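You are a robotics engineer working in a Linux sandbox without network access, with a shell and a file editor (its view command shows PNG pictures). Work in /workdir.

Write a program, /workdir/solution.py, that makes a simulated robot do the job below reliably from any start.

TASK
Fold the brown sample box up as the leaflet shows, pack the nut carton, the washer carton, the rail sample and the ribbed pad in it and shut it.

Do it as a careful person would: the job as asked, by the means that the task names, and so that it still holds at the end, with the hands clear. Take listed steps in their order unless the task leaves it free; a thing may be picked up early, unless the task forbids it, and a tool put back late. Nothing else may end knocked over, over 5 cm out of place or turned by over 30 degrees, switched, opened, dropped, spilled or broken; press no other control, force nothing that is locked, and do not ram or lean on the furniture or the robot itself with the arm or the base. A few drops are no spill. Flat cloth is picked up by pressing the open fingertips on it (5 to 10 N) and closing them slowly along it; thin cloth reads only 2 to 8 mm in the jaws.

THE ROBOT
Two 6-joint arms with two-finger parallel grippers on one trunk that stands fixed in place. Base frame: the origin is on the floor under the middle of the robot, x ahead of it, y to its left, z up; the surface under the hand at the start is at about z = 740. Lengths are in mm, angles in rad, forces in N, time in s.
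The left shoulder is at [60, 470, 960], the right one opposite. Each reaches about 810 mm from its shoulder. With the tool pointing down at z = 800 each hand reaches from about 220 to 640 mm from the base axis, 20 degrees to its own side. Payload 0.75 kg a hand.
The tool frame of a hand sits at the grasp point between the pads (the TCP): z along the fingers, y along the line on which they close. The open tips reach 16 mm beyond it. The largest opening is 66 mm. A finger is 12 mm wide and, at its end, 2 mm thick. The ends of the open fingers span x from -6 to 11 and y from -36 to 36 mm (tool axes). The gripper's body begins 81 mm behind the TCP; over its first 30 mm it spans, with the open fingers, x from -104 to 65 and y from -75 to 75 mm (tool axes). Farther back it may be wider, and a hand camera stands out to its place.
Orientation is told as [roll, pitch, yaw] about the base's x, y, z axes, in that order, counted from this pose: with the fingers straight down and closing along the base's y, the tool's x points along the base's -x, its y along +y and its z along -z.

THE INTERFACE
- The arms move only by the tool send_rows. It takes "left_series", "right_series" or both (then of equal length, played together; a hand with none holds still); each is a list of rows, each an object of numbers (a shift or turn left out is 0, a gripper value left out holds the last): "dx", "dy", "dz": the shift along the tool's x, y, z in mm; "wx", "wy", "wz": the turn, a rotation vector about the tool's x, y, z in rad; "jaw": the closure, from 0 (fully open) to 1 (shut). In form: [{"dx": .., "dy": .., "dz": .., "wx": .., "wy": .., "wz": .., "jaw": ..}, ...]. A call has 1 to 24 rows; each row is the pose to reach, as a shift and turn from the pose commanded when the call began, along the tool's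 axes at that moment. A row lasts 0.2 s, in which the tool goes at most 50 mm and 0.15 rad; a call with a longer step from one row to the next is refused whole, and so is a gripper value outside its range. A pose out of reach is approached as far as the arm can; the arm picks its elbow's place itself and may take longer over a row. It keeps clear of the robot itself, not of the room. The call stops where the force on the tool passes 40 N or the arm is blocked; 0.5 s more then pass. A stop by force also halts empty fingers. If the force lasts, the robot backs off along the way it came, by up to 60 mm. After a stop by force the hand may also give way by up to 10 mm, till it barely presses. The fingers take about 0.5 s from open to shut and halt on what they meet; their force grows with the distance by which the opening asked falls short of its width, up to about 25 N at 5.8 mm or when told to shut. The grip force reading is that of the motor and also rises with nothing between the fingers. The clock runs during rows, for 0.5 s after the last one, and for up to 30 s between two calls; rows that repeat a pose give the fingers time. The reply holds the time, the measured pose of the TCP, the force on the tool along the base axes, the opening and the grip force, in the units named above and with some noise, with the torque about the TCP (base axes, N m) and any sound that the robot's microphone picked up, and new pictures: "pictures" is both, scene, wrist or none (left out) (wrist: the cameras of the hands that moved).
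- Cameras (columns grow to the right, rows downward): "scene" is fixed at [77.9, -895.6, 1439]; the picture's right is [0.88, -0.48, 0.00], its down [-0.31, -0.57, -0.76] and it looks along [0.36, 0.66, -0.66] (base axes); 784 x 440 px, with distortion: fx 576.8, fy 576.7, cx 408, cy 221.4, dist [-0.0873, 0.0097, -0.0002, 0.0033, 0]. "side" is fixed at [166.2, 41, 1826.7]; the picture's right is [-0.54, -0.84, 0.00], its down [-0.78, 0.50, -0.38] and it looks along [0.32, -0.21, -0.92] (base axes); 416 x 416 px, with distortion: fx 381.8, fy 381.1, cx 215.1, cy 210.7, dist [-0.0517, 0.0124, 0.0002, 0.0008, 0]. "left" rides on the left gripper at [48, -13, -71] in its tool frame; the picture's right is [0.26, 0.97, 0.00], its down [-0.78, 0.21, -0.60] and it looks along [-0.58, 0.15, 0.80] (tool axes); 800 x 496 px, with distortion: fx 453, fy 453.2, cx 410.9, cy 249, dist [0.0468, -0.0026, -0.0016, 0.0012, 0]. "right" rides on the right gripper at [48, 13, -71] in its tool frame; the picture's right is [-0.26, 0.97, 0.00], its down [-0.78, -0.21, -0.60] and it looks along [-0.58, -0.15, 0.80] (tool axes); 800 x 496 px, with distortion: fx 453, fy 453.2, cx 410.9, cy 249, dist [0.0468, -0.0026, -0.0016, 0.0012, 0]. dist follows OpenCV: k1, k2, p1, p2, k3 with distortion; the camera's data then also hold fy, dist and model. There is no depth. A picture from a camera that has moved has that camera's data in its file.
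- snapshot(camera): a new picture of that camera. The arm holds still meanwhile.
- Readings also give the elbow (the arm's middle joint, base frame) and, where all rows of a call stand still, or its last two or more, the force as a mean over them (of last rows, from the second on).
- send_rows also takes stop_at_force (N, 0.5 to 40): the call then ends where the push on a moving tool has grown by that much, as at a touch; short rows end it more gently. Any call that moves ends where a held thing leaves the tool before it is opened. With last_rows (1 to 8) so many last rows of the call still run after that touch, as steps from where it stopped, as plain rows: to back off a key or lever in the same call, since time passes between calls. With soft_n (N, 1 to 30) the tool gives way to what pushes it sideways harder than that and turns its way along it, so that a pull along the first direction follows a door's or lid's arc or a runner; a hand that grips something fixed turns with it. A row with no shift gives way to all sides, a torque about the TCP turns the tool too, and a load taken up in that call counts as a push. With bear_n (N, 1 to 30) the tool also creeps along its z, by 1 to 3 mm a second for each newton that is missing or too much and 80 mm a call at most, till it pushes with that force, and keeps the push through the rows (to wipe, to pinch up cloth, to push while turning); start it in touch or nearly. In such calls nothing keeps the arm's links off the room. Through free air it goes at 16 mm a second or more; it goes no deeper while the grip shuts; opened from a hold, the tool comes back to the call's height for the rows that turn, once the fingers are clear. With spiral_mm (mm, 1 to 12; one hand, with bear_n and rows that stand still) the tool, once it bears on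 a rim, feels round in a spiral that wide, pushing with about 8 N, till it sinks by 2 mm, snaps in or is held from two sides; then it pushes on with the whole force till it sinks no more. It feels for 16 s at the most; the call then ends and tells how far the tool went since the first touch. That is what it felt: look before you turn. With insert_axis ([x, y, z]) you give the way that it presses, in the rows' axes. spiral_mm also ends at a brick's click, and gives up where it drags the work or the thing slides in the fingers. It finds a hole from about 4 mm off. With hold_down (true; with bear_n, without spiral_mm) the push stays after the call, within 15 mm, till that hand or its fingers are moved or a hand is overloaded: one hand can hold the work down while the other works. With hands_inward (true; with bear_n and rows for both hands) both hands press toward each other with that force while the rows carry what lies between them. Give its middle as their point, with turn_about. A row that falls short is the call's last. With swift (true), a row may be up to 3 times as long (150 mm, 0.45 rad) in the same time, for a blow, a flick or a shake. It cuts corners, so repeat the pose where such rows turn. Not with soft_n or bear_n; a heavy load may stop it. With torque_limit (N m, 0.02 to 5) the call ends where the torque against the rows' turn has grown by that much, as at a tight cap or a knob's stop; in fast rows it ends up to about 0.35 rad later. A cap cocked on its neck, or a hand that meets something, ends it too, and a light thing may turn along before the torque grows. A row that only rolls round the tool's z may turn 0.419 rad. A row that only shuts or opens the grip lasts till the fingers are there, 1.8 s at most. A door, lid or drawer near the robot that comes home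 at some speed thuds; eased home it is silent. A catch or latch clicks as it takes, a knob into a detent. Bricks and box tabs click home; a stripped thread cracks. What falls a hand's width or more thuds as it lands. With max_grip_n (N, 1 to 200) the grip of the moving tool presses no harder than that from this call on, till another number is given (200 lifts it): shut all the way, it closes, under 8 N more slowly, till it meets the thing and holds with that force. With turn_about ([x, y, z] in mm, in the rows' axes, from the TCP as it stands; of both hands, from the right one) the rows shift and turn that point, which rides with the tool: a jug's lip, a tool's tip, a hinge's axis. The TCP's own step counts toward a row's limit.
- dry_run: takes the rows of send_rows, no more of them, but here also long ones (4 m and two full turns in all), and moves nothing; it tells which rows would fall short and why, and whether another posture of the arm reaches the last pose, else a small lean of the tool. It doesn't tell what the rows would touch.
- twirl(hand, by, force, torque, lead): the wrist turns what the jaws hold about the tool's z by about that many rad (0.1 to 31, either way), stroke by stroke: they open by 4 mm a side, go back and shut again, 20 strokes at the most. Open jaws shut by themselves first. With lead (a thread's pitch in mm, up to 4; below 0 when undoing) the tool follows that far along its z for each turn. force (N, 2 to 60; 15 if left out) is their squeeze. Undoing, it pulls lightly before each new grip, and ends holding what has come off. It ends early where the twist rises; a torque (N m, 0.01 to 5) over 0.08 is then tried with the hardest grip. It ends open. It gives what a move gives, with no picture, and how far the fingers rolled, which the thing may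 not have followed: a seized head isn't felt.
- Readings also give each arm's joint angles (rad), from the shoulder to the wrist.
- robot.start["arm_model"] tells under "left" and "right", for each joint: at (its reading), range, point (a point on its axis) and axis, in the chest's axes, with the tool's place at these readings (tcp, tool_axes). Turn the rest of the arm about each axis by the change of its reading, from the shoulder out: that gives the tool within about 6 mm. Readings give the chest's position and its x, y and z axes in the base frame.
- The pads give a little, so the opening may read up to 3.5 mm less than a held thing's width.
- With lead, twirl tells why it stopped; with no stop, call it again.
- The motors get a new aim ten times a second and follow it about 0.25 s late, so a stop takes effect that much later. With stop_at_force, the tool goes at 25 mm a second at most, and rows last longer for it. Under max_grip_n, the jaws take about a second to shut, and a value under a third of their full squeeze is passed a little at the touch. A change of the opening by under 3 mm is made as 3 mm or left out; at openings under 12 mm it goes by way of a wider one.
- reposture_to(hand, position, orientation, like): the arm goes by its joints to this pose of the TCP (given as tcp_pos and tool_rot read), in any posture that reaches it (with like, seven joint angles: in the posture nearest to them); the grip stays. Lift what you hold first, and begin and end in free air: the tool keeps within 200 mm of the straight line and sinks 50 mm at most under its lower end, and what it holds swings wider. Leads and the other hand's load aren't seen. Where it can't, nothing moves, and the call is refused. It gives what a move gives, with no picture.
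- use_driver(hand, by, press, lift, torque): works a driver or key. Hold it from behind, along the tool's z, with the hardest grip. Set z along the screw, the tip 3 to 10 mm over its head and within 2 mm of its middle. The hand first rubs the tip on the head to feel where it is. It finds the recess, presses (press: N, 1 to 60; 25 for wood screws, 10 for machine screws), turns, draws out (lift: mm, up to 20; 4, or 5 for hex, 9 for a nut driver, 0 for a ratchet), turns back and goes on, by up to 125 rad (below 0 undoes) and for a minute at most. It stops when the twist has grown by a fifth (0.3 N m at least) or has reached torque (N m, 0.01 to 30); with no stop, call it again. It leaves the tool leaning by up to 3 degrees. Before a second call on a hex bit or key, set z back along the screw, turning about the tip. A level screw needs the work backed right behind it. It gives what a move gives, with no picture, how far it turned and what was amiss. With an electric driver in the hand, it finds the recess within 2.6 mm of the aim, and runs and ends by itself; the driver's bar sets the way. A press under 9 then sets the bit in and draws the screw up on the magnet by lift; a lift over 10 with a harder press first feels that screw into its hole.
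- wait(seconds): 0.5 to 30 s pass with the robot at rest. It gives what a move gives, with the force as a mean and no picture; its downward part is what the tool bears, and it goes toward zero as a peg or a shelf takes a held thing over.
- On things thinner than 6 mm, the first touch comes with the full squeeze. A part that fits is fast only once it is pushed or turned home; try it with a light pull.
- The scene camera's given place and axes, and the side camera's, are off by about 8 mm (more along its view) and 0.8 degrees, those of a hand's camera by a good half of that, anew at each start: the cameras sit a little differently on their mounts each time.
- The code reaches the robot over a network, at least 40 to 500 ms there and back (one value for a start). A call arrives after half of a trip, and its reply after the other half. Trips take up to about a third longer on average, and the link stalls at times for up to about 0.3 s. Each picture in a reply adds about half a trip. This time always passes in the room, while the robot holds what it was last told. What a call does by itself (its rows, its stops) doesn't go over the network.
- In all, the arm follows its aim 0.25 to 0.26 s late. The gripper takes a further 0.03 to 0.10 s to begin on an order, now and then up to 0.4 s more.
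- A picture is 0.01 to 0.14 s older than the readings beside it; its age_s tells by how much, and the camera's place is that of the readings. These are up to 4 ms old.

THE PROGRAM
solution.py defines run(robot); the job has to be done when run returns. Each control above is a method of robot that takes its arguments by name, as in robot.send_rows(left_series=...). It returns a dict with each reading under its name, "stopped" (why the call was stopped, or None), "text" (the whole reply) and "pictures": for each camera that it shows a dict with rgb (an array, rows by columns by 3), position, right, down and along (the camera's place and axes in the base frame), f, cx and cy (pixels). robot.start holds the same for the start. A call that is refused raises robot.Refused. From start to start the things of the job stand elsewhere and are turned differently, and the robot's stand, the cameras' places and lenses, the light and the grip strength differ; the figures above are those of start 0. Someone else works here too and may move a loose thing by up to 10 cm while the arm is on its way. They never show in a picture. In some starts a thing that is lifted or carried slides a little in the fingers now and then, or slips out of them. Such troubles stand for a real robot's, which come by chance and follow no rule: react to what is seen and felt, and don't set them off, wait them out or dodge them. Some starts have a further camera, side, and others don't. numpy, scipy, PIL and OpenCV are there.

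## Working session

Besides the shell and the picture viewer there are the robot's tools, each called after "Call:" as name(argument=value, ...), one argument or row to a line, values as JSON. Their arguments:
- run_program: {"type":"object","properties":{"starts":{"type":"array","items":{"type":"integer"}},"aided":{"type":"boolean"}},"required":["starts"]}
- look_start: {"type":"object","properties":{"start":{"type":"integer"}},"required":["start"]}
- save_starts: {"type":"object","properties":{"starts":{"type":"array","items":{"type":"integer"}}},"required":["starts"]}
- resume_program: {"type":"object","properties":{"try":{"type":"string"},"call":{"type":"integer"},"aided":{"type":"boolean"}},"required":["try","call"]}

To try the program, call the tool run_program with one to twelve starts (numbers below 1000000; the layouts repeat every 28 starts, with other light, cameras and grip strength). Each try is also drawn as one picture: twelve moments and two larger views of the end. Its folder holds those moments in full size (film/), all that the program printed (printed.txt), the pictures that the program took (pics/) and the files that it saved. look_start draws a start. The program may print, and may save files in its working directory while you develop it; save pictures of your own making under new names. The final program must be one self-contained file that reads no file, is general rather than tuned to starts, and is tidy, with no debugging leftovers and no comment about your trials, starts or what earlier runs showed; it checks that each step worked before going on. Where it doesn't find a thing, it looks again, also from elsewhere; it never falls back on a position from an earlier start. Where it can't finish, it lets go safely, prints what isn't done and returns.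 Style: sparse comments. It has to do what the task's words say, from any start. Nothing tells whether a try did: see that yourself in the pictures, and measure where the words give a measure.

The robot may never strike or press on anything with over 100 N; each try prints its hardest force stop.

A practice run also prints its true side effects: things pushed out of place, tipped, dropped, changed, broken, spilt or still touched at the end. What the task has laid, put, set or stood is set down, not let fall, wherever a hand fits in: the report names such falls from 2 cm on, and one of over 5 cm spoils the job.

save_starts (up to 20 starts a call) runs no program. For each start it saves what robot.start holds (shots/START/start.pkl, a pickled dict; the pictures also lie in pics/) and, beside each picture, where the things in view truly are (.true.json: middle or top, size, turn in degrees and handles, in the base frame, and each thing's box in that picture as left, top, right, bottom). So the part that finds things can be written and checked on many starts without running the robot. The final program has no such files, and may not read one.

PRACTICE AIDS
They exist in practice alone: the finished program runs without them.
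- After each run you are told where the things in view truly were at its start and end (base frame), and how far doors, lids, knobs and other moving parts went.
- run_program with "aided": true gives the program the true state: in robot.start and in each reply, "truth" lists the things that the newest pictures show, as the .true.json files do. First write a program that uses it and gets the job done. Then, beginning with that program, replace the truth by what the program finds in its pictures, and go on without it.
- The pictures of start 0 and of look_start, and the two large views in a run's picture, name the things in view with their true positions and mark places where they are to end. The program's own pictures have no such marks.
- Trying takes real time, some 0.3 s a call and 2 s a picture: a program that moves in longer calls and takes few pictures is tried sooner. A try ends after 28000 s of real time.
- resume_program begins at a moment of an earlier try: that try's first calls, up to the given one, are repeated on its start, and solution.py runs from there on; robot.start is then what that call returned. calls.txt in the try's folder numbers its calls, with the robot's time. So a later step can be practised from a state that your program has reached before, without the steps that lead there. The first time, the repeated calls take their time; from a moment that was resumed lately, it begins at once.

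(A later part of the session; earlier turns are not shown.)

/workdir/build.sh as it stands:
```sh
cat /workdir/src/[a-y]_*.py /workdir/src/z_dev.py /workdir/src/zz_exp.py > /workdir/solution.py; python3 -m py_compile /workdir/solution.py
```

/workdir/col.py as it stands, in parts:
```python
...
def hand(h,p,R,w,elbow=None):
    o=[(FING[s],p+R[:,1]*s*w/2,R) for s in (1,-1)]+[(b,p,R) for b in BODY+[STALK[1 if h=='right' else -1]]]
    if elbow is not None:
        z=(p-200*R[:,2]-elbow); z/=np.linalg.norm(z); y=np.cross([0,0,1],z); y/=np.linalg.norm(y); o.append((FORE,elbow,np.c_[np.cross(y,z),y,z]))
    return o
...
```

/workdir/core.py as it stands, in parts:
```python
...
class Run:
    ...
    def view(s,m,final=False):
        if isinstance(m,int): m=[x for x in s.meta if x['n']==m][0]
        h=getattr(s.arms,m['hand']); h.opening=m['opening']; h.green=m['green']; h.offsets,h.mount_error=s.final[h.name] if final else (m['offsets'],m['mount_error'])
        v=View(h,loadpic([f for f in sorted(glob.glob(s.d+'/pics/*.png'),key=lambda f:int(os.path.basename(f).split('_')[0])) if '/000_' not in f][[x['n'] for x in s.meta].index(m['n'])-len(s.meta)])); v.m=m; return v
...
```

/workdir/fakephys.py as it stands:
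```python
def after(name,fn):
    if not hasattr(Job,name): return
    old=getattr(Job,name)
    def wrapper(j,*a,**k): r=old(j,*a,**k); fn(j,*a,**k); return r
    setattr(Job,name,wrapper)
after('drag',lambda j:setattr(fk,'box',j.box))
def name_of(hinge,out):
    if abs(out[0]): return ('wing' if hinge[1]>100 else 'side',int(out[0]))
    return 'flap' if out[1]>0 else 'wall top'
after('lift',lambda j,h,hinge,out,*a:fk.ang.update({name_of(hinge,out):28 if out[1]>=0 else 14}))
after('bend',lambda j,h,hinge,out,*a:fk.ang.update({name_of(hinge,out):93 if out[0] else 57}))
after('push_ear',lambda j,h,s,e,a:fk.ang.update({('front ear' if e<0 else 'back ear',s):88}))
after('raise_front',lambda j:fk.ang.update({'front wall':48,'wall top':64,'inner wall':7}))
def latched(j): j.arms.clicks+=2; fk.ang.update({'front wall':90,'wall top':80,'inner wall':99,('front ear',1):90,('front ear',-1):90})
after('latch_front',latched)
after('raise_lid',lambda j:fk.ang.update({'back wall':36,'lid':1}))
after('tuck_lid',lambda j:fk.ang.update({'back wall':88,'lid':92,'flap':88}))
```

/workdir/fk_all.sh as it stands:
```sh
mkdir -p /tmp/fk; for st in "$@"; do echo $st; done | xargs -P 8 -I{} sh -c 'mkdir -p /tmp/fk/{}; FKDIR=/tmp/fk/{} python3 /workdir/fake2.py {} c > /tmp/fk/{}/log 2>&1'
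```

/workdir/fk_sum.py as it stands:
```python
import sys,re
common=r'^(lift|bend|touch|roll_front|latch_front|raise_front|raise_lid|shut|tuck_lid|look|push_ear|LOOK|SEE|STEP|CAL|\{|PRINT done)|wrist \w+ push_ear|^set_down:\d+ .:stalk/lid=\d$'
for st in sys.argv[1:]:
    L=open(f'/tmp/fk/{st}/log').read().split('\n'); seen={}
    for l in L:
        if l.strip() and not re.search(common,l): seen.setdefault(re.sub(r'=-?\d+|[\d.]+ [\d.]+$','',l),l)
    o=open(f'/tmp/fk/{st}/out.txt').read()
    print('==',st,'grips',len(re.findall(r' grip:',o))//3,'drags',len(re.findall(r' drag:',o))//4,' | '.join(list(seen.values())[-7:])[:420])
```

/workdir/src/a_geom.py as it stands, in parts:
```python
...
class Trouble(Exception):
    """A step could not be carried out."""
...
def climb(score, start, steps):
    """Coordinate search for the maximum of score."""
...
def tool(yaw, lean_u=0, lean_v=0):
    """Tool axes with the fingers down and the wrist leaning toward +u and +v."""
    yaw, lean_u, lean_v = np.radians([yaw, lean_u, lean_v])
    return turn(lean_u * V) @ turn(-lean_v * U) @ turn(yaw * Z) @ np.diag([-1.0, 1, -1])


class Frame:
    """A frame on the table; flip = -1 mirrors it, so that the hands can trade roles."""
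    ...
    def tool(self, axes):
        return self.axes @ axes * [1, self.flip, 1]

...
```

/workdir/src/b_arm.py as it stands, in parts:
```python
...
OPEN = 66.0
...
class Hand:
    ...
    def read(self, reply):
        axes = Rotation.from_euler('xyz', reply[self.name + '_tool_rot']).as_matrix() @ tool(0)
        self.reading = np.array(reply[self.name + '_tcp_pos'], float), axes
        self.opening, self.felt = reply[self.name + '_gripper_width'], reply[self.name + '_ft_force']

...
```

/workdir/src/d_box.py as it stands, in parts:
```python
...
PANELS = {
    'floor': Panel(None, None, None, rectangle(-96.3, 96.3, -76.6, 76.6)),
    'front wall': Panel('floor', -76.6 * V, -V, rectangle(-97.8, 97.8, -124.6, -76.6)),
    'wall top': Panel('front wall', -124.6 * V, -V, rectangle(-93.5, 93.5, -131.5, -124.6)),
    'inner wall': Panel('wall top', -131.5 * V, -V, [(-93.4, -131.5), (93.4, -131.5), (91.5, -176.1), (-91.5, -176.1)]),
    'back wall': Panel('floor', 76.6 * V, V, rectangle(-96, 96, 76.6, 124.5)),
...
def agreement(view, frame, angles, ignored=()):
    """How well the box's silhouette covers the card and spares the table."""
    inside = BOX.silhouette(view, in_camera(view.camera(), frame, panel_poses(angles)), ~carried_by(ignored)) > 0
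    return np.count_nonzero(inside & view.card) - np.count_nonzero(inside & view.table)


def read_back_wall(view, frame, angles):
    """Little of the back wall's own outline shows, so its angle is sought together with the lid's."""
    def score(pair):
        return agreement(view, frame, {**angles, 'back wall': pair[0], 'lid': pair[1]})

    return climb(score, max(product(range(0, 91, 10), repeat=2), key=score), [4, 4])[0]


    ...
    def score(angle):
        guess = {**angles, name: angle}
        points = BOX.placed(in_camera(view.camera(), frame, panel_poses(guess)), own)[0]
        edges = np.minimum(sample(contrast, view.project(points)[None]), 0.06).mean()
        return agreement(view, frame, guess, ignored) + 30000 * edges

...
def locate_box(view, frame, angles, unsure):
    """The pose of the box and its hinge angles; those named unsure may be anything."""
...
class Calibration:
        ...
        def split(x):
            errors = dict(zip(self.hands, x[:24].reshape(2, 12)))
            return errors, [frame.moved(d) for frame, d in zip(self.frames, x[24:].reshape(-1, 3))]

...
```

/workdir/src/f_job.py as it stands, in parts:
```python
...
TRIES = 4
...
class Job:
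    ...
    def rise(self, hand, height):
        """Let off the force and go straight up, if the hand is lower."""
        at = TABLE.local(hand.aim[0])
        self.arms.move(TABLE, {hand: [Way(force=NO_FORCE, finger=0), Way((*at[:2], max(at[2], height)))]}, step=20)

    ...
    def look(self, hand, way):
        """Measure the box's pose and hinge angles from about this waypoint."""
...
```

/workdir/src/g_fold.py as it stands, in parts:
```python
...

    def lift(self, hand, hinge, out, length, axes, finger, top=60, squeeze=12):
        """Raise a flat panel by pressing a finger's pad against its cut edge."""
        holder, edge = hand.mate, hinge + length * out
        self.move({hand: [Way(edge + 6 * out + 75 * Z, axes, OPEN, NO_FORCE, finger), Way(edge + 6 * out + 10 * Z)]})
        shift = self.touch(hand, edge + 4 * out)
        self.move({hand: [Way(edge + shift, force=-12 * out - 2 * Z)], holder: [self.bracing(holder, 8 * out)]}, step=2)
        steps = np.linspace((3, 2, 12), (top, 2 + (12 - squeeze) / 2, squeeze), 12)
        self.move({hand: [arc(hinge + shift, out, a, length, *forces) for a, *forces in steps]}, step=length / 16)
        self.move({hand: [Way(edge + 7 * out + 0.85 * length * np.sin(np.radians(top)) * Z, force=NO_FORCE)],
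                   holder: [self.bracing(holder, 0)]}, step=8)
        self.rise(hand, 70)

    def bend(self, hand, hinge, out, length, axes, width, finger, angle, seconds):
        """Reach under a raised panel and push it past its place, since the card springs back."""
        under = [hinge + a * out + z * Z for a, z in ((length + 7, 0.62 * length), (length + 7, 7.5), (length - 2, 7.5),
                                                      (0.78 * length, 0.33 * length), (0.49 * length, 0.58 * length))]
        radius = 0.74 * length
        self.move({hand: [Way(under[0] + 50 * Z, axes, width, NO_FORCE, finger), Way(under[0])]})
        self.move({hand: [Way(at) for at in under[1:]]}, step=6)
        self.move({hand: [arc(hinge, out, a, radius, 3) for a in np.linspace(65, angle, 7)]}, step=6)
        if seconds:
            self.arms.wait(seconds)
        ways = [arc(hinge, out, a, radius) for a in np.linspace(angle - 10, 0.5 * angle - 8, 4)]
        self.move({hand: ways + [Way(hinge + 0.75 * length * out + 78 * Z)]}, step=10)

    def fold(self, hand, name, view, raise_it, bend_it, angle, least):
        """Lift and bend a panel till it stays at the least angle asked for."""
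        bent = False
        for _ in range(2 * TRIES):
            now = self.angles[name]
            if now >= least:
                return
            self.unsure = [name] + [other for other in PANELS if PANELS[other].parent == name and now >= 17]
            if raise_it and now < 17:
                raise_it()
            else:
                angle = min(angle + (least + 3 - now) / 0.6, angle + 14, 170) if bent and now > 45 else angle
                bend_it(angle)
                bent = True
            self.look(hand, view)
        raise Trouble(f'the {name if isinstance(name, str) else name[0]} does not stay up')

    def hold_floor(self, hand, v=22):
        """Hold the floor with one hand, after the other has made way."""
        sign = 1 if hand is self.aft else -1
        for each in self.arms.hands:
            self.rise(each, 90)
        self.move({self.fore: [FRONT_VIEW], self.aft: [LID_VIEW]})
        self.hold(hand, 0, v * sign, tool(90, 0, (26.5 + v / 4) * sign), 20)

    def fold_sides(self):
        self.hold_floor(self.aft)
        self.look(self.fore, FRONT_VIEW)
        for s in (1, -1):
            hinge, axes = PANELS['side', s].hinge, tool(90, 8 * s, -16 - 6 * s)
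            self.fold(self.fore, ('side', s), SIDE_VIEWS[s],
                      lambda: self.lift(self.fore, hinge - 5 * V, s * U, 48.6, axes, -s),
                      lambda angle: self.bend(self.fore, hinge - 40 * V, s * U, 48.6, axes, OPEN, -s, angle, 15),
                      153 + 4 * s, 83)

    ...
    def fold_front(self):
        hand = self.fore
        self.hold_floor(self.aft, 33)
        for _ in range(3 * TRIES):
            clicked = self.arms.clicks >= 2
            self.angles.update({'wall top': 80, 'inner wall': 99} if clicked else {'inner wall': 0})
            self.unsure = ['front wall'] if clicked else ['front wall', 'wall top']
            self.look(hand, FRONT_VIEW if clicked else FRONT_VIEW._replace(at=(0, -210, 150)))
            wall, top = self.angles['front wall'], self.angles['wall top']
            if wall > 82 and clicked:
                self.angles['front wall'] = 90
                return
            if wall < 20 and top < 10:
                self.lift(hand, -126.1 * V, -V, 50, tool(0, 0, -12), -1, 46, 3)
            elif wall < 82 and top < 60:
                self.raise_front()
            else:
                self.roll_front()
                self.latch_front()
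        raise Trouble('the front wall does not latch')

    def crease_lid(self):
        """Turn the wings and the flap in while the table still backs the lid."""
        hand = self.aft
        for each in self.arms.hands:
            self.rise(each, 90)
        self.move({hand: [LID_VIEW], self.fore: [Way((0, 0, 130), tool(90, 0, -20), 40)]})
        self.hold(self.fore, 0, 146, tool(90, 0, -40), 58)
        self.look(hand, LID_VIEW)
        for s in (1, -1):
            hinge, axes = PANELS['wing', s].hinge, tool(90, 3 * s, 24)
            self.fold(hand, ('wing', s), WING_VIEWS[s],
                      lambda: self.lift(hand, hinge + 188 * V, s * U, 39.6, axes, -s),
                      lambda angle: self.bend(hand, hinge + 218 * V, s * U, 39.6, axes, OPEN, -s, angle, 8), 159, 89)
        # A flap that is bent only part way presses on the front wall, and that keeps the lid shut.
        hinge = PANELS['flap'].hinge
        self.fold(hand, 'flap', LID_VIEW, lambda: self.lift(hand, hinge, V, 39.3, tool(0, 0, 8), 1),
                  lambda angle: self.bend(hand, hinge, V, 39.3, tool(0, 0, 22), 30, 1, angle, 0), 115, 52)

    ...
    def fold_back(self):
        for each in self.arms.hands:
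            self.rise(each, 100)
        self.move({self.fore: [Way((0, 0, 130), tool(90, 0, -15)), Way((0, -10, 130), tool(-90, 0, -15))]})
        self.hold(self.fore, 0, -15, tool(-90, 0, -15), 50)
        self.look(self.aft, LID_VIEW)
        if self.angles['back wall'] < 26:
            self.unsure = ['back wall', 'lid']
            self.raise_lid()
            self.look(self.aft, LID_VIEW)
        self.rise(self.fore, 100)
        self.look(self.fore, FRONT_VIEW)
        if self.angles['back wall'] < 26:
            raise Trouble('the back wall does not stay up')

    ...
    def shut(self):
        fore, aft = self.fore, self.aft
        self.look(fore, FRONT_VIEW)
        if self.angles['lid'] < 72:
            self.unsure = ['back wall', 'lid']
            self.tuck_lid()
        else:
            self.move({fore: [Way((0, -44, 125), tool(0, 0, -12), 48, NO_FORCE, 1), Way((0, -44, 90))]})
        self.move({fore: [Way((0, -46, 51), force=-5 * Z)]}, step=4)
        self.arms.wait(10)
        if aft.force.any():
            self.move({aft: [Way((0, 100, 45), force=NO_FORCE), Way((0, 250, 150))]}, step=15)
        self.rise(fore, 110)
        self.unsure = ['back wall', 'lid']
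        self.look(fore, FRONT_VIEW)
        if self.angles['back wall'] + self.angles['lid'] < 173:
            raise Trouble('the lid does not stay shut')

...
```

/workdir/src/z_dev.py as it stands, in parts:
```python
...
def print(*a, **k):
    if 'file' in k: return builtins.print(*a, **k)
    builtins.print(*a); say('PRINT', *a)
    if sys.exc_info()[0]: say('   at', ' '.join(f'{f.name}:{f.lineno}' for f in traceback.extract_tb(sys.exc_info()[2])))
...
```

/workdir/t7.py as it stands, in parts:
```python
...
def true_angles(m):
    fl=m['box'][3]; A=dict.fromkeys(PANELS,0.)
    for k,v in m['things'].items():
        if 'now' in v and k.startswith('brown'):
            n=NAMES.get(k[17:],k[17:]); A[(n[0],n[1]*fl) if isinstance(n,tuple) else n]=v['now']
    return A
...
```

View /workdir/v/m.png

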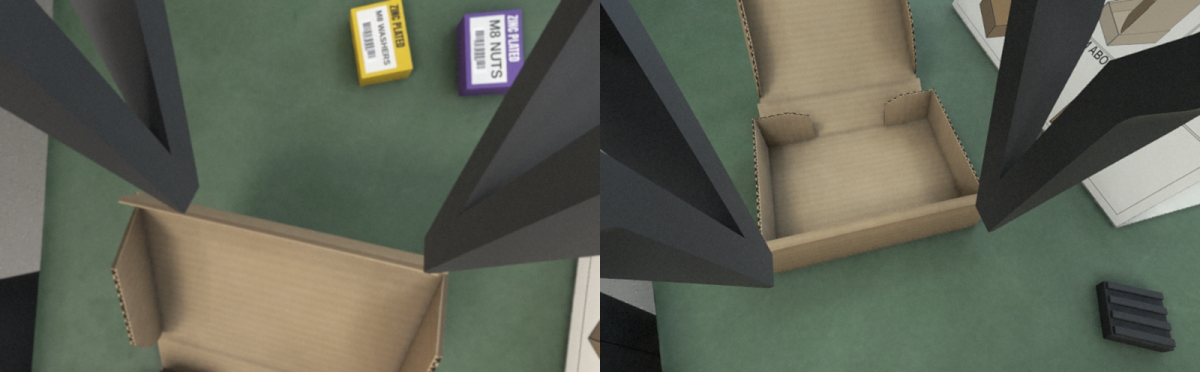

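```bash
cd /workdir; python3 - <<'E'
def edit(p,pairs):
    s=open(p).read()
    for a,b in pairs:
        assert s.count(a)==1,a
        s=s.replace(a,b)
    open(p,'w').write(s)
edit('/workdir/src/d_box.py',[('''    def score(pair):
        return agreement(view, frame, {**angles, 'back wall': pair[0], 'lid': pair[1]})

    return climb(score, max(product(range(0, 91, 10), repeat=2), key=score), [4, 4])[0]
''','''    pairs = product(np.arange(0, 91, 2.0), np.arange(0, 93, 9.2))
    return max(pairs, key=lambda pair: agreement(view, frame, {**angles, 'back wall': pair[0], 'lid': pair[1]}))[0]
''')])
s=open('/workdir/src/g_fold.py').read()
a=s.index("    def fold(self,"); b=s.index("    def hold_floor")
new='''    def fold(self, hand, name, view, lift_it, bend_it, angle, least):
        """Lift and bend a panel, harder each time, till it stays at the least angle asked for."""
        lifts = bends = 0
        while self.angles[name] < least:
            if lifts + bends == 2 * TRIES:
                raise Trouble(f'the {name if isinstance(name, str) else name[0]} does not stay folded')
            low = self.angles[name] < 20
            self.unsure = [name] + [other for other in PANELS if PANELS[other].parent == name and not low]
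            if low and lift_it:
                lift_it(effort=min(lifts, 3))
                lifts += 1
            else:
                bend_it(min(angle + 3 * bends ** 2, angle + 20, 170))
                bends += 1
            self.look(hand, view)

'''
s=s[:a]+new+s[b:]; open('/workdir/src/g_fold.py','w').write(s)
edit('/workdir/src/g_fold.py',[
("def lift(self, hand, hinge, out, length, axes, finger, top=60, squeeze=12):","def lift(self, hand, hinge, out, length, axes, finger, top, squeezes, effort):"),
("""        holder, edge = hand.mate, hinge + length * out
""","""        holder, edge, top = hand.mate, hinge + length * out, top + 4 * effort
        first, last = np.add(squeezes, effort)
"""),
("force=-12 * out - 2 * Z)]","force=-first * out - 2 * Z)]"),
("np.linspace((3, 2, 12), (top, 2 + (12 - squeeze) / 2, squeeze), 12)","np.linspace((3, 2, first), (top, 2 + (first - last) / 2, last), 12)"),
("lambda: self.lift(self.fore, hinge - 5 * V, s * U, 48.6, axes, -s),","partial(self.lift, self.fore, hinge - 5 * V, s * U, 48.6, axes, -s, 60, (13.5 - 1.5 * s, 12)),"),
("lambda angle: self.bend(self.fore, hinge - 40 * V, s * U, 48.6, axes, OPEN, -s, angle, 15),\n                      153 + 4 * s, 83)","partial(self.bend, self.fore, hinge - 40 * V, s * U, 48.6, axes, OPEN, -s, 15), 153 + 4 * s, 83)"),
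("def bend(self, hand, hinge, out, length, axes, width, finger, angle, seconds):","def bend(self, hand, hinge, out, length, axes, width, finger, seconds, angle):"),
("lambda: self.lift(hand, hinge + 188 * V, s * U, 39.6, axes, -s),","partial(self.lift, hand, hinge + 188 * V, s * U, 39.6, axes, -s, 69 - 9 * s, (12, 10 + 2 * s)),"),
("lambda angle: self.bend(hand, hinge + 218 * V, s * U, 39.6, axes, OPEN, -s, angle, 8), 159, 89)","partial(self.bend, hand, hinge + 218 * V, s * U, 39.6, axes, OPEN, -s, 8), 159, 88)"),
("lambda: self.lift(hand, hinge, V, 39.3, tool(0, 0, 8), 1),","partial(self.lift, hand, hinge, V, 39.3, tool(0, 0, 8), 1, 60, (12, 12)),"),
("lambda angle: self.bend(hand, hinge, V, 39.3, tool(0, 0, 22), 30, 1, angle, 0), 115, 52)","partial(self.bend, hand, hinge, V, 39.3, tool(0, 0, 22), 30, 1, 0), 115, 51)"),
("        for _ in range(3 * TRIES):\n            clicked","        for tries in range(3 * TRIES):\n            clicked"),
("self.lift(hand, -126.1 * V, -V, 50, tool(0, 0, -12), -1, 46, 3)","self.lift(hand, -126.1 * V, -V, 50, tool(0, 0, -12), -1, 48, (12, 3), min(tries, 3))"),
("""        self.rise(fore, 110)
        self.unsure = ['back wall', 'lid']
""","""        self.rise(fore, 110)
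        self.angles['flap'], self.unsure = 86, ['back wall', 'lid']
"""),
])
E
cat > t17.py <<'E'
from core import *
from t7 import true_angles
for a in sys.argv[1:]:
    r,n,*f=a.split(':'); R=Run(r); v=R.view(int(n)); T=true_angles(v.m); fr=Frame(*v.m['box']); A=dict(v.m['angles'])
    if f: A['flap']=86
    t=time.time(); st=locate_box(v,fr,A,['back wall','lid']); print(a,st and (round(st[1]['back wall']),round(st[1]['lid']),(st[0].pose-fr.pose)[:2].round()),T['back wall'],T['lid'],round(time.time()-t,1))
E
python3 t17.py 056_start118:289 056_start123:342 056_start131:310 056_start132:319 056_start132:348 055:310 056_start118:396:f 056_start123:448:f 056_start131:418:f 056_start132:454:f
```

```text
056_start118:289 (32, 6, array([ 0., -0.])) 36.1 15.6 1.3
056_start123:342 (34, 6, array([-0., -0.])) 37.3 16.7 1.3
056_start131:310 (36, 0, array([0., 1.])) 35.5 13.4 1.3
056_start132:319 (35, 0, array([ 1., -0.])) 35.6 14.8 1.4
056_start132:348 (27, 17, array([ 1., -1.])) 39.4 14.5 1.3
055:310 (2, 36, array([-0., -1.])) 1.9 36.0 1.3
056_start118:396:f (88, 94, array([-3.,  7.])) 87.8 94.1 1.4
056_start123:448:f (90, 90, array([-1., -6.])) 88.8 93.2 1.4
056_start131:418:f (87, 94, array([-3.,  5.])) 87.6 94.2 1.4
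056_start132:454:f (88, 94, array([-2., -6.])) 87.7 94.3 1.3
```

```bash
cd /workdir; sed -i "s/self.angles\['back wall'\] < 26/self.angles['back wall'] < 20/" src/g_fold.py; sed -i "s/after('lift',lambda j,h,hinge,out,\*a:/after('lift',lambda j,h,hinge,out,*a,**k:/" fakephys.py; sh build.sh; sh fk_all.sh 0 26; python3 fk_sum.py 0 26
```

```text
== 0 grips 6 drags 1 rise:886 r:finger-/inner wall=-1 LR:stalk/rail=14 | hold:1263 r:rail/left back ear=8 r:rail/right back ear=8 | bear_down:890 r:rail/left back ear=8 r:rail/right back ear=8 | rise:886 r:rail/left back ear=8 r:rail/right back ear=8 | done 869.8
== 26 grips 5 drags 1 rise:886 r:finger-/inner wall=-1 LR:stalk/rail=14 | hold:1263 r:rail/left back ear=8 r:rail/right back ear=8 | bear_down:890 r:rail/left back ear=8 r:rail/right back ear=8 | rise:886 r:rail/left back ear=8 r:rail/right back ear=8 | done 833.8
```

Call:
run_program(
  starts=[130,137,138,112,113,114],
  aided=true,
)

```text
start 130: the program ran to its end; ended at 884 s after 375 calls; force stops 0; side effects: none; picture: runs/057_start130/film.png
truly, at the start (base frame, mm): brown sample box middle [445.0, 13.0, 741.0], turned -13.0 degrees; nut carton middle [370.0, 394.0, 749.0], turned -102.0 degrees; brown sample box inside top [445.0, 14.0, 743.0], turned -13.0 degrees; washer carton middle [457.0, 367.0, 749.0], turned -59.0 degrees; rail sample middle [542.0, -270.0, 750.0], turned 152.0 degrees; ribbed pad middle [573.0, -351.0, 749.0], turned -93.0 degrees; brown sample box inner wall middle [410.0, -139.0, 741.0], turned to 0.0 degrees (shut 90.0, open 0.0); brown sample box left front ear middle [304.0, -60.0, 741.0], turned to -0.0 degrees (shut 90.0, open 0.0); brown sample box wall top middle [416.0, -112.0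, 741.0], turned to -0.0 degrees (shut 90.0, open 0.0); brown sample box front wall middle [422.0, -86.0, 741.0], turned to -0.0 degrees (shut 90.0, open 0.0); brown sample box left lid wing middle [382.0, 232.0, 741.0], turned to 0.0 degrees (shut 90.0, open 0.0); brown sample box left back ear middle [350.0, 137.0, 741.0], turned to 0.0 degrees (shut 90.0, open 0.0); brown sample box left side middle [327.0, 40.0, 741.0], turned to 0.0 degrees (shut 90.0, open 0.0); brown sample box lid middle [489.0, 204.0, 741.0], turned to 0.0 degrees (shut 90.0, open 0.0); brown sample box back wall middle [468.0, 111.0, 741.0], turned to -0.0 degrees (shut 90.0, open 0.0); brown sample box right front ear middle [539.0, -114.0, 741.0], turned to -0.0 degrees (shut 90.0, open 0.0)
truly, at the end (base frame, mm): brown sample box middle [415.0, -48.0, 741.0], turned -7.0 degrees; nut carton middle [465.0, -16.0, 752.0], turned -91.0 degrees; brown sample box inside top [415.0, -46.0, 743.0], turned -7.0 degrees; washer carton middle [376.0, -9.0, 752.0], turned -96.0 degrees; rail sample middle [420.0, -31.0, 753.0], turned -97.0 degrees; ribbed pad middle [368.0, -77.0, 752.0], turned -8.0 degrees; brown sample box wall top middle [406.0, -121.0, 790.0], turned to 81.8 degrees (shut 90.0, open 0.0); brown sample box front wall middle [406.0, -124.0, 766.0], turned to 89.5 degrees (shut 90.0, open 0.0); brown sample box inner wall middle [407.0, -117.0, 767.0], turned to 97.7 degrees (shut 90.0, open 0.0); brown sample box left front ear middle [339.0, -112.0, 766.0], turned to 89.6 degrees (shut 90.0, open 0.0); brown sample box lid flap middle [407.0, -112.0, 765.0], turned to 84.7 degrees (shut 90.0, open 0.0); brown sample box right front ear middle [472.0, -128.0, 765.0], turned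 to 89.6 degrees (shut 90.0, open 0.0); brown sample box back wall middle [424.0, 30.0, 766.0], turned to 87.5 degrees (shut 90.0, open 0.0); brown sample box lid middle [416.0, -41.0, 787.0], turned to 94.5 degrees (shut 90.0, open 0.0); brown sample box right back ear middle [492.0, 17.0, 765.0], turned to 89.5 degrees (shut 90.0, open 0.0); brown sample box left back ear middle [355.0, 34.0, 766.0], turned to 89.4 degrees (shut 90.0, open 0.0)
truly, parts that move: brown sample box inner wall turns from 90 (shut) to 0 (open) degrees: 0 at the start, 0 to 109.5 on the way, 97.7 at the end; brown sample box left front ear turns from 90 (shut) to 0 (open) degrees: -0 at the start, -24.2 to 152.5 on the way, 89.6 at the end; brown sample box wall top turns from 90 (shut) to 0 (open) degrees: -0 at the start, -0 to 98.4 on the way, 81.8 at the end; brown sample box front wall turns from 90 (shut) to 0 (open) degrees: -0 at the start, -0.1 to 90.8 on the way, 89.5 at the end; brown sample box left lid wing turns from 90 (shut) to 0 (open) degrees: 0 at the start, 0 to 160.4 on the way, 95.1 at the end; brown sample box left back ear turns from 90 (shut) to 0 (open) degrees: 0 at the start, -24.2 to 151.7 on the way, 89.4 at the end; brown sample box left side turns from 90 (shut) to 0 (open) degrees: 0 at the start, 0 to 144.8 on the way, 89.7 at the end; brown sample box lid turns from 90 (shut) to 0 (open) degrees: 0 at the start, -0.2 to 94.5 on the way, 94.5 at the end
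done 884.0

start 137: the program ran to its end; ended at 892 s after 419 calls; force stops 0; side effects: none; picture: runs/057_start137/film.png
truly, at the start (base frame, mm): brown sample box middle [452.0, 12.0, 741.0], turned -16.0 degrees; nut carton middle [569.0, 337.0, 749.0], turned -22.0 degrees; brown sample box inside top [453.0, 13.0, 743.0], turned -16.0 degrees; washer carton middle [329.0, 337.0, 749.0], turned -29.0 degrees; rail sample middle [564.0, -271.0, 750.0], turned 149.0 degrees; ribbed pad middle [464.0, -322.0, 749.0], turned 116.0 degrees; brown sample box left back ear middle [364.0, 141.0, 741.0], turned to 0.0 degrees (shut 90.0, open 0.0); brown sample box left lid wing middle [401.0, 234.0, 741.0], turned to 0.0 degrees (shut 90.0, open 0.0); brown sample box back wall middle [480.0, 109.0, 741.0], turned to -0.0 degrees (shut 90.0, open 0.0); brown sample box left side middle [336.0, 45.0, 741.0], turned to 0.0 degrees (shut 90.0, open 0.0); brown sample box lid middle [506.0, 200.0, 741.0], turned to 0.0 degrees (shut 90.0, open 0.0); brown sample box left front ear middle [308.0, -54.0, 741.0], turned to -0.0 degrees (shut 90.0, open 0.0); brown sample box wall top middle [417.0, -112.0, 741.0], turned to -0.0 degrees (shut 90.0, open 0.0); brown sample box inner wall middle [410.0, -137.0, 741.0], turned to 0.0 degrees (shut 90.0, open 0.0); brown sample box front wall middle [425.0, -85.0, 741.0], turned to -0.0 degrees (shut 90.0, open 0.0); brown sample box lid flap middle [531.0, 288.0, 741.0], turned to 0.0 degrees (shut 90.0, open 0.0)
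truly, at the end (base frame, mm): brown sample box middle [392.0, -60.0, 741.0], turned -10.0 degrees; nut carton middle [565.0, 372.0, 749.0], turned -23.0 degrees; brown sample box inside top [392.0, -58.0, 743.0], turned -10.0 degrees; washer carton middle [331.0, 335.0, 749.0], turned 31.0 degrees; rail sample middle [564.0, -271.0, 750.0], turned 149.0 degrees; ribbed pad middle [464.0, -322.0, 749.0], turned 116.0 degrees; brown sample box right back ear middle [510.0, 20.0, 765.0], turned to -6.1 degrees (shut 90.0, open 0.0); brown sample box back wall middle [410.0, 39.0, 742.0], turned to 0.0 degrees (shut 90.0, open 0.0); brown sample box right side middle [489.0, -78.0, 766.0], turned to 84.1 degrees (shut 90.0, open 0.0); brown sample box lid middle [427.0, 133.0, 742.0], turned to -0.0 degrees (shut 90.0, open 0.0); brown sample box right lid wing middle [536.0, 116.0, 742.0], turned to 0.2 degrees (shut 90.0, open 0.0); brown sample box left back ear middle [291.0, 61.0, 742.0], turned to 0.2 degrees (shut 90.0, open 0.0); brown sample box left side middle [273.0, -38.0, 742.0], turned to 0.2 degrees (shut 90.0, open 0.0); brown sample box left lid wing middle [319.0, 156.0, 742.0], turned to 0.1 degrees (shut 90.0, open 0.0); brown sample box right front ear middle [474.0, -179.0, 765.0], turned to -6.1 degrees (shut 90.0, open 0.0); brown sample box front wall middle [374.0, -159.0, 742.0], turned to 0.1 degrees (shut 90.0, open 0.0)
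truly, parts that move: brown sample box left back ear turns from 90 (shut) to 0 (open) degrees: 0 at the start, 0 to 0.2 on the way, 0.2 at the end; brown sample box left lid wing turns from 90 (shut) to 0 (open) degrees: 0 at the start, 0 to 0.3 on the way, 0.1 at the end; brown sample box back wall turns from 90 (shut) to 0 (open) degrees: -0 at the start, -0.1 to 0.1 on the way, 0 at the end; brown sample box left side turns from 90 (shut) to 0 (open) degrees: 0 at the start, 0 to 0.2 on the way, 0.2 at the end; brown sample box lid turns from 90 (shut) to 0 (open) degrees: 0 at the start, -0.2 to 0.1 on the way, -0 at the end; brown sample box left front ear turns from 90 (shut) to 0 (open) degrees: -0 at the start, -0 to 0.2 on the way, 0.1 at the end; brown sample box wall top turns from 90 (shut) to 0 (open) degrees: -0 at the start, -0 to -0 on the way, 0 at the end; brown sample box inner wall turns from 90 (shut) to 0 (open) degrees: 0 at the start, 0 to 0 on the way, -0 at the end
fold the sides up: the side does not stay folded
fold the sides up: the side does not stay folded
fold the sides up: the side does not stay folded
fold the sides up: the side does not stay folded
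Not done fold the sides up

start 138: the program ran to its end; ended at 923 s after 430 calls; force stops 0; side effects: none; picture: runs/057_start138/film.png
truly, at the start (base frame, mm): brown sample box middle [415.0, -32.0, 741.0], turned 31.0 degrees; nut carton middle [579.0, 363.0, 749.0], turned -64.0 degrees; brown sample box inside top [414.0, -31.0, 743.0], turned 31.0 degrees; washer carton middle [410.0, 302.0, 749.0], turned -70.0 degrees; rail sample middle [505.0, -317.0, 750.0], turned 157.0 degrees; ribbed pad middle [516.0, -414.0, 749.0], turned 125.0 degrees; brown sample box left front ear middle [366.0, -183.0, 741.0], turned to -0.0 degrees (shut 90.0, open 0.0); brown sample box wall top middle [482.0, -142.0, 741.0], turned to -0.0 degrees (shut 90.0, open 0.0); brown sample box inner wall middle [496.0, -165.0, 741.0], turned to -0.0 degrees (shut 90.0, open 0.0); brown sample box front wall middle [468.0, -118.0, 741.0], turned to -0.0 degrees (shut 90.0, open 0.0); brown sample box left side middle [312.0, -95.0, 741.0], turned to 0.0 degrees (shut 90.0, open 0.0); brown sample box lid middle [312.0, 135.0, 741.0], turned to -0.0 degrees (shut 90.0, open 0.0); brown sample box back wall middle [362.0, 54.0, 741.0], turned to -0.0 degrees (shut 90.0, open 0.0); brown sample box right lid wing middle [405.0, 195.0, 741.0], turned to 0.0 degrees (shut 90.0, open 0.0); brown sample box left lid wing middle [217.0, 80.0, 741.0], turned to 0.0 degrees (shut 90.0, open 0.0); brown sample box lid flap middle [265.0, 213.0, 741.0], turned to 0.0 degrees (shut 90.0, open 0.0)
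truly, at the end (base frame, mm): brown sample box middle [407.0, -19.0, 741.0], turned -6.0 degrees; nut carton middle [455.0, 9.0, 752.0], turned -95.0 degrees; brown sample box inside top [407.0, -17.0, 743.0], turned -6.0 degrees; washer carton middle [364.0, 20.0, 752.0], turned -95.0 degrees; rail sample middle [407.0, 0.0, 753.0], turned -96.0 degrees; brown sample box wall top middle [400.0, -92.0, 790.0], turned to 84.1 degrees (shut 90.0, open 0.0); brown sample box front wall middle [399.0, -95.0, 766.0], turned to 89.4 degrees (shut 90.0, open 0.0); brown sample box inner wall middle [400.0, -88.0, 767.0], turned to 95.0 degrees (shut 90.0, open 0.0); brown sample box back wall middle [415.0, 58.0, 766.0], turned to 87.6 degrees (shut 90.0, open 0.0); brown sample box left front ear middle [333.0, -85.0, 766.0], turned to 89.6 degrees (shut 90.0, open 0.0); brown sample box lid flap middle [401.0, -84.0, 763.0], turned to 84.6 degrees (shut 90.0, open 0.0); brown sample box right front ear middle [467.0, -99.0, 766.0], turned to 89.6 degrees (shut 90.0, open 0.0); brown sample box left back ear middle [345.0, 61.0, 766.0], turned to 89.4 degrees (shut 90.0, open 0.0); brown sample box lid middle [408.0, -12.0, 786.0], turned to 95.1 degrees (shut 90.0, open 0.0); brown sample box left side middle [311.0, -9.0, 766.0], turned to 89.7 degrees (shut 90.0, open 0.0); brown sample box left lid wing middle [316.0, -5.0, 768.0], turned to 90.4 degrees (shut 90.0, open 0.0)
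truly, parts that move: brown sample box left front ear turns from 90 (shut) to 0 (open) degrees: -0 at the start, -27.9 to 153.4 on the way, 89.6 at the end; brown sample box wall top turns from 90 (shut) to 0 (open) degrees: -0 at the start, -0.1 to 98.5 on the way, 84.1 at the end; brown sample box inner wall turns from 90 (shut) to 0 (open) degrees: -0 at the start, -0 to 109.4 on the way, 95 at the end; brown sample box front wall turns from 90 (shut) to 0 (open) degrees: -0 at the start, -0.1 to 91 on the way, 89.4 at the end; brown sample box left side turns from 90 (shut) to 0 (open) degrees: 0 at the start, 0 to 146.3 on the way, 89.7 at the end; brown sample box lid turns from 90 (shut) to 0 (open) degrees: -0 at the start, -0.3 to 95.1 on the way, 95.1 at the end; brown sample box back wall turns from 90 (shut) to 0 (open) degrees: -0 at the start, -0.2 to 90.6 on the way, 87.6 at the end; brown sample box right lid wing turns from 90 (shut) to 0 (open) degrees: 0 at the start, 0 to 159.7 on the way, 92.8 at the end
fold the sides up: stopped in row 1 (right hand): the arm was blocked (hand on something outside); the commanded pose is now the measured one
shut the lid: the lid does not stay shut
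done 923.3

start 112: the program ran to its end; ended at 1123 s after 546 calls; force stops 0; side effects: none; picture: runs/057_start112/film.png
truly, at the start (base frame, mm): brown sample box middle [525.0, -217.0, 741.0], turned 9.0 degrees; nut carton middle [461.0, 194.0, 749.0], turned -152.0 degrees; brown sample box inside top [525.0, -215.0, 743.0], turned 9.0 degrees; washer carton middle [630.0, 160.0, 749.0], turned -177.0 degrees; rail sample middle [594.0, -459.0, 750.0], turned -110.0 degrees; ribbed pad middle [308.0, -489.0, 749.0], turned 8.0 degrees; brown sample box left lid wing middle [386.0, -36.0, 741.0], turned to 0.0 degrees (shut 90.0, open 0.0); brown sample box lid flap middle [482.0, 68.0, 741.0], turned to 0.0 degrees (shut 90.0, open 0.0); brown sample box lid middle [496.0, -23.0, 741.0], turned to 0.0 degrees (shut 90.0, open 0.0); brown sample box left back ear middle [391.0, -135.0, 741.0], turned to 0.0 degrees (shut 90.0, open 0.0); brown sample box back wall middle [510.0, -117.0, 741.0], turned to -0.0 degrees (shut 90.0, open 0.0); brown sample box left front ear middle [421.0, -336.0, 741.0], turned to -0.0 degrees (shut 90.0, open 0.0); brown sample box left side middle [406.0, -235.0, 741.0], turned to 0.0 degrees (shut 90.0, open 0.0); brown sample box right lid wing middle [604.0, -3.0, 741.0], turned to 0.0 degrees (shut 90.0, open 0.0); brown sample box front wall middle [540.0, -316.0, 741.0], turned to -0.0 degrees (shut 90.0, open 0.0); brown sample box wall top middle [544.0, -343.0, 741.0], turned to -0.0 degrees (shut 90.0, open 0.0)
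truly, at the end (base frame, mm): brown sample box middle [299.0, 32.0, 742.0], turned -82.0 degrees; nut carton middle [589.0, 293.0, 749.0], turned -152.0 degrees; brown sample box inside top [301.0, 32.0, 743.0], turned -82.0 degrees; washer carton middle [500.0, 330.0, 749.0], turned -176.0 degrees; rail sample middle [594.0, -459.0, 750.0], turned -110.0 degrees; ribbed pad middle [308.0, -489.0, 749.0], turned 8.0 degrees; brown sample box right back ear middle [381.0, -28.0, 766.0], turned to 89.5 degrees (shut 90.0, open 0.0); brown sample box left back ear middle [364.0, 110.0, 765.0], turned to 88.0 degrees (shut 90.0, open 0.0); brown sample box back wall middle [399.0, 45.0, 742.0], turned to -0.0 degrees (shut 90.0, open 0.0); brown sample box right side middle [312.0, -64.0, 766.0], turned to 89.6 degrees (shut 90.0, open 0.0); brown sample box lid middle [494.0, 58.0, 742.0], turned to 0.0 degrees (shut 90.0, open 0.0); brown sample box left side middle [287.0, 127.0, 766.0], turned to 91.4 degrees (shut 90.0, open 0.0); brown sample box right lid wing middle [509.0, -34.0, 760.0], turned to 85.9 degrees (shut 90.0, open 0.0); brown sample box wall top middle [226.0, 22.0, 790.0], turned to 81.3 degrees (shut 90.0, open 0.0); brown sample box inner wall middle [230.0, 22.0, 767.0], turned to 97.7 degrees (shut 90.0, open 0.0); brown sample box front wall middle [223.0, 21.0, 766.0], turned to 89.5 degrees (shut 90.0, open 0.0)
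truly, parts that move: brown sample box left lid wing turns from 90 (shut) to 0 (open) degrees: 0 at the start, -0.1 to 1.3 on the way, 0.2 at the end; brown sample box lid flap turns from 90 (shut) to 0 (open) degrees: 0 at the start, 0 to 1 on the way, 0.9 at the end; brown sample box lid turns from 90 (shut) to 0 (open) degrees: 0 at the start, -0.3 to 0.2 on the way, 0 at the end; brown sample box left back ear turns from 90 (shut) to 0 (open) degrees: 0 at the start, -27.9 to 148.6 on the way, 88 at the end; brown sample box back wall turns from 90 (shut) to 0 (open) degrees: -0 at the start, -0.2 to 3.2 on the way, -0 at the end; brown sample box left front ear turns from 90 (shut) to 0 (open) degrees: -0 at the start, -27.9 to 153.9 on the way, 89.6 at the end; brown sample box left side turns from 90 (shut) to 0 (open) degrees: 0 at the start, 0 to 146.2 on the way, 91.4 at the end; brown sample box right lid wing turns from 90 (shut) to 0 (open) degrees: 0 at the start, 0 to 147.2 on the way, 85.9 at the end
fold the sides up: stopped in row 1 (right hand): the arm was blocked (hand on something outside); the commanded pose is now the measured one
crease the wings and the flap: the wing does not stay folded
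crease the wings and the flap: the wing does not stay folded
crease the wings and the flap: the wing does not stay folded
crease the wings and the flap: the left hand cannot reach [536.  39. 952.]
Not done crease the wings and the flap

start 113: the program ran to its end; ended at 1112 s after 411 calls; force stops 0; side effects: none; picture: runs/057_start113/film.png
truly, at the start (base frame, mm): brown sample box middle [460.0, -121.0, 741.0], turned 16.0 degrees; nut carton middle [544.0, 323.0, 749.0], turned 15.0 degrees; brown sample box inside top [459.0, -120.0, 743.0], turned 16.0 degrees; washer carton middle [658.0, 238.0, 749.0], turned 27.0 degrees; rail sample middle [715.0, -398.0, 750.0], turned 98.0 degrees; ribbed pad middle [451.0, -405.0, 749.0], turned 95.0 degrees; brown sample box left front ear middle [373.0, -254.0, 741.0], turned to -0.0 degrees (shut 90.0, open 0.0); brown sample box left side middle [344.0, -155.0, 741.0], turned to 0.0 degrees (shut 90.0, open 0.0); brown sample box lid flap middle [379.0, 154.0, 741.0], turned to 0.0 degrees (shut 90.0, open 0.0); brown sample box lid middle [405.0, 67.0, 741.0], turned to 0.0 degrees (shut 90.0, open 0.0); brown sample box left lid wing middle [298.0, 39.0, 741.0], turned to 0.0 degrees (shut 90.0, open 0.0); brown sample box front wall middle [488.0, -218.0, 741.0], turned to -0.0 degrees (shut 90.0, open 0.0); brown sample box wall top middle [496.0, -244.0, 741.0], turned to -0.0 degrees (shut 90.0, open 0.0); brown sample box inner wall middle [504.0, -270.0, 741.0], turned to 0.0 degrees (shut 90.0, open 0.0); brown sample box left back ear middle [316.0, -59.0, 741.0], turned to 0.0 degrees (shut 90.0, open 0.0); brown sample box back wall middle [432.0, -25.0, 741.0],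 turned to -0.0 degrees (shut 90.0, open 0.0)
truly, at the end (base frame, mm): brown sample box middle [422.0, -42.0, 741.0], turned -7.0 degrees; brown sample box inside top [422.0, -41.0, 743.0], turned -7.0 degrees; washer carton middle [381.0, -4.0, 752.0], turned -96.0 degrees; rail sample middle [424.0, -26.0, 753.0], turned -97.0 degrees; ribbed pad middle [374.0, -71.0, 752.0], turned 172.0 degrees; brown sample box wall top middle [412.0, -115.0, 790.0], turned to 81.1 degrees (shut 90.0, open 0.0); brown sample box front wall middle [412.0, -118.0, 766.0], turned to 89.5 degrees (shut 90.0, open 0.0); brown sample box inner wall middle [413.0, -111.0, 767.0], turned to 98.0 degrees (shut 90.0, open 0.0); brown sample box lid flap middle [413.0, -108.0, 765.0], turned to 87.5 degrees (shut 90.0, open 0.0); brown sample box left front ear middle [345.0, -106.0, 766.0], turned to 89.6 degrees (shut 90.0, open 0.0); brown sample box right front ear middle [479.0, -124.0, 766.0], turned to 89.6 degrees (shut 90.0, open 0.0); brown sample box back wall middle [431.0, 34.0, 766.0], turned to 89.4 degrees (shut 90.0, open 0.0); brown sample box lid middle [422.0, -37.0, 787.0], turned to 92.6 degrees (shut 90.0, open 0.0); brown sample box left back ear middle [362.0, 39.0, 766.0], turned to 89.5 degrees (shut 90.0, open 0.0); brown sample box right back ear middle [500.0, 21.0, 766.0], turned to 91.4 degrees (shut 90.0, open 0.0); brown sample box left lid wing middle [332.0, -28.0, 769.0], turned to 95.1 degrees (shut 90.0, open 0.0)
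truly, parts that move: brown sample box left front ear turns from 90 (shut) to 0 (open) degrees: -0 at the start, -24.8 to 151.4 on the way, 89.6 at the end; brown sample box left side turns from 90 (shut) to 0 (open) degrees: 0 at the start, 0 to 145 on the way, 89.4 at the end; brown sample box lid flap turns from 90 (shut) to 0 (open) degrees: 0 at the start, 0 to 117.2 on the way, 87.5 at the end; brown sample box lid turns from 90 (shut) to 0 (open) degrees: 0 at the start, -0.2 to 92.6 on the way, 92.6 at the end; brown sample box left lid wing turns from 90 (shut) to 0 (open) degrees: 0 at the start, 0 to 159.9 on the way, 95.1 at the end; brown sample box front wall turns from 90 (shut) to 0 (open) degrees: -0 at the start, -0.1 to 91 on the way, 89.5 at the end; brown sample box wall top turns from 90 (shut) to 0 (open) degrees: -0 at the start, -0.1 to 98.5 on the way, 81.1 at the end; brown sample box inner wall turns from 90 (shut) to 0 (open) degrees: 0 at the start, -0.2 to 109.6 on the way, 98 at the end
done 1110.7

start 114: the program ran to its end; ended at 863 s after 392 calls; force stops 0; side effects: none; picture: runs/057_start114/film.png
truly, at the start (base frame, mm): brown sample box middle [441.0, -92.0, 741.0], turned 28.0 degrees; nut carton middle [297.0, 236.0, 749.0], turned -78.0 degrees; brown sample box inside top [440.0, -90.0, 743.0], turned 28.0 degrees; washer carton middle [601.0, 252.0, 749.0], turned 160.0 degrees; rail sample middle [302.0, -297.0, 750.0], turned 138.0 degrees; ribbed pad middle [562.0, -405.0, 749.0], turned -59.0 degrees; brown sample box lid middle [348.0, 81.0, 741.0], turned to 0.0 degrees (shut 90.0, open 0.0); brown sample box lid flap middle [305.0, 161.0, 741.0], turned to 0.0 degrees (shut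 90.0, open 0.0); brown sample box right lid wing middle [443.0, 136.0, 741.0], turned to 0.0 degrees (shut 90.0, open 0.0); brown sample box left lid wing middle [249.0, 31.0, 741.0], turned to 0.0 degrees (shut 90.0, open 0.0); brown sample box back wall middle [393.0, -3.0, 741.0], turned to -0.0 degrees (shut 90.0, open 0.0); brown sample box left front ear middle [383.0, -239.0, 741.0], turned to -0.0 degrees (shut 90.0, open 0.0); brown sample box left side middle [334.0, -149.0, 741.0], turned to 0.0 degrees (shut 90.0, open 0.0); brown sample box right back ear middle [499.0, 53.0, 741.0], turned to 0.0 degrees (shut 90.0, open 0.0); brown sample box left back ear middle [287.0, -61.0, 741.0], turned to 0.0 degrees (shut 90.0, open 0.0); brown sample box front wall middle [488.0, -181.0, 741.0], turned to -0.0 degrees (shut 90.0, open 0.0)
truly, at the end (base frame, mm): brown sample box middle [422.0, -52.0, 741.0], turned -6.0 degrees; nut carton middle [471.0, -24.0, 752.0], turned -94.0 degrees; brown sample box inside top [422.0, -51.0, 743.0], turned -6.0 degrees; washer carton middle [379.0, -16.0, 752.0], turned 84.0 degrees; rail sample middle [424.0, -35.0, 753.0], turned -95.0 degrees; ribbed pad middle [375.0, -85.0, 752.0], turned -6.0 degrees; brown sample box wall top middle [415.0, -126.0, 790.0], turned to 81.8 degrees (shut 90.0, open 0.0); brown sample box front wall middle [414.0, -129.0, 766.0], turned to 89.5 degrees (shut 90.0, open 0.0); brown sample box inner wall middle [415.0, -122.0, 767.0], turned to 97.4 degrees (shut 90.0, open 0.0); brown sample box lid flap middle [415.0, -117.0, 765.0], turned to 85.1 degrees (shut 90.0, open 0.0); brown sample box left front ear middle [347.0, -119.0, 766.0], turned to 89.6 degrees (shut 90.0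, open 0.0); brown sample box right front ear middle [482.0, -132.0, 766.0], turned to 89.6 degrees (shut 90.0, open 0.0); brown sample box back wall middle [429.0, 25.0, 766.0], turned to 87.6 degrees (shut 90.0, open 0.0); brown sample box lid middle [422.0, -46.0, 787.0], turned to 94.4 degrees (shut 90.0, open 0.0); brown sample box left back ear middle [360.0, 27.0, 766.0], turned to 89.4 degrees (shut 90.0, open 0.0); brown sample box right back ear middle [498.0, 14.0, 766.0], turned to 89.7 degrees (shut 90.0, open 0.0)
truly, parts that move: brown sample box lid turns from 90 (shut) to 0 (open) degrees: 0 at the start, -0.2 to 94.4 on the way, 94.4 at the end; brown sample box lid flap turns from 90 (shut) to 0 (open) degrees: 0 at the start, 0 to 112.8 on the way, 85.1 at the end; brown sample box right lid wing turns from 90 (shut) to 0 (open) degrees: 0 at the start, 0 to 159.6 on the way, 94.2 at the end; brown sample box left lid wing turns from 90 (shut) to 0 (open) degrees: 0 at the start, 0 to 158 on the way, 93.6 at the end; brown sample box back wall turns from 90 (shut) to 0 (open) degrees: -0 at the start, -0.2 to 90.5 on the way, 87.6 at the end; brown sample box left front ear turns from 90 (shut) to 0 (open) degrees: -0 at the start, -27.2 to 150.7 on the way, 89.6 at the end; brown sample box left side turns from 90 (shut) to 0 (open) degrees: 0 at the start, 0 to 145.9 on the way, 89.4 at the end; brown sample box right back ear turns from 90 (shut) to 0 (open) degrees: 0 at the start, -18.3 to 151.8 on the way, 89.7 at the end
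done 863.0
```

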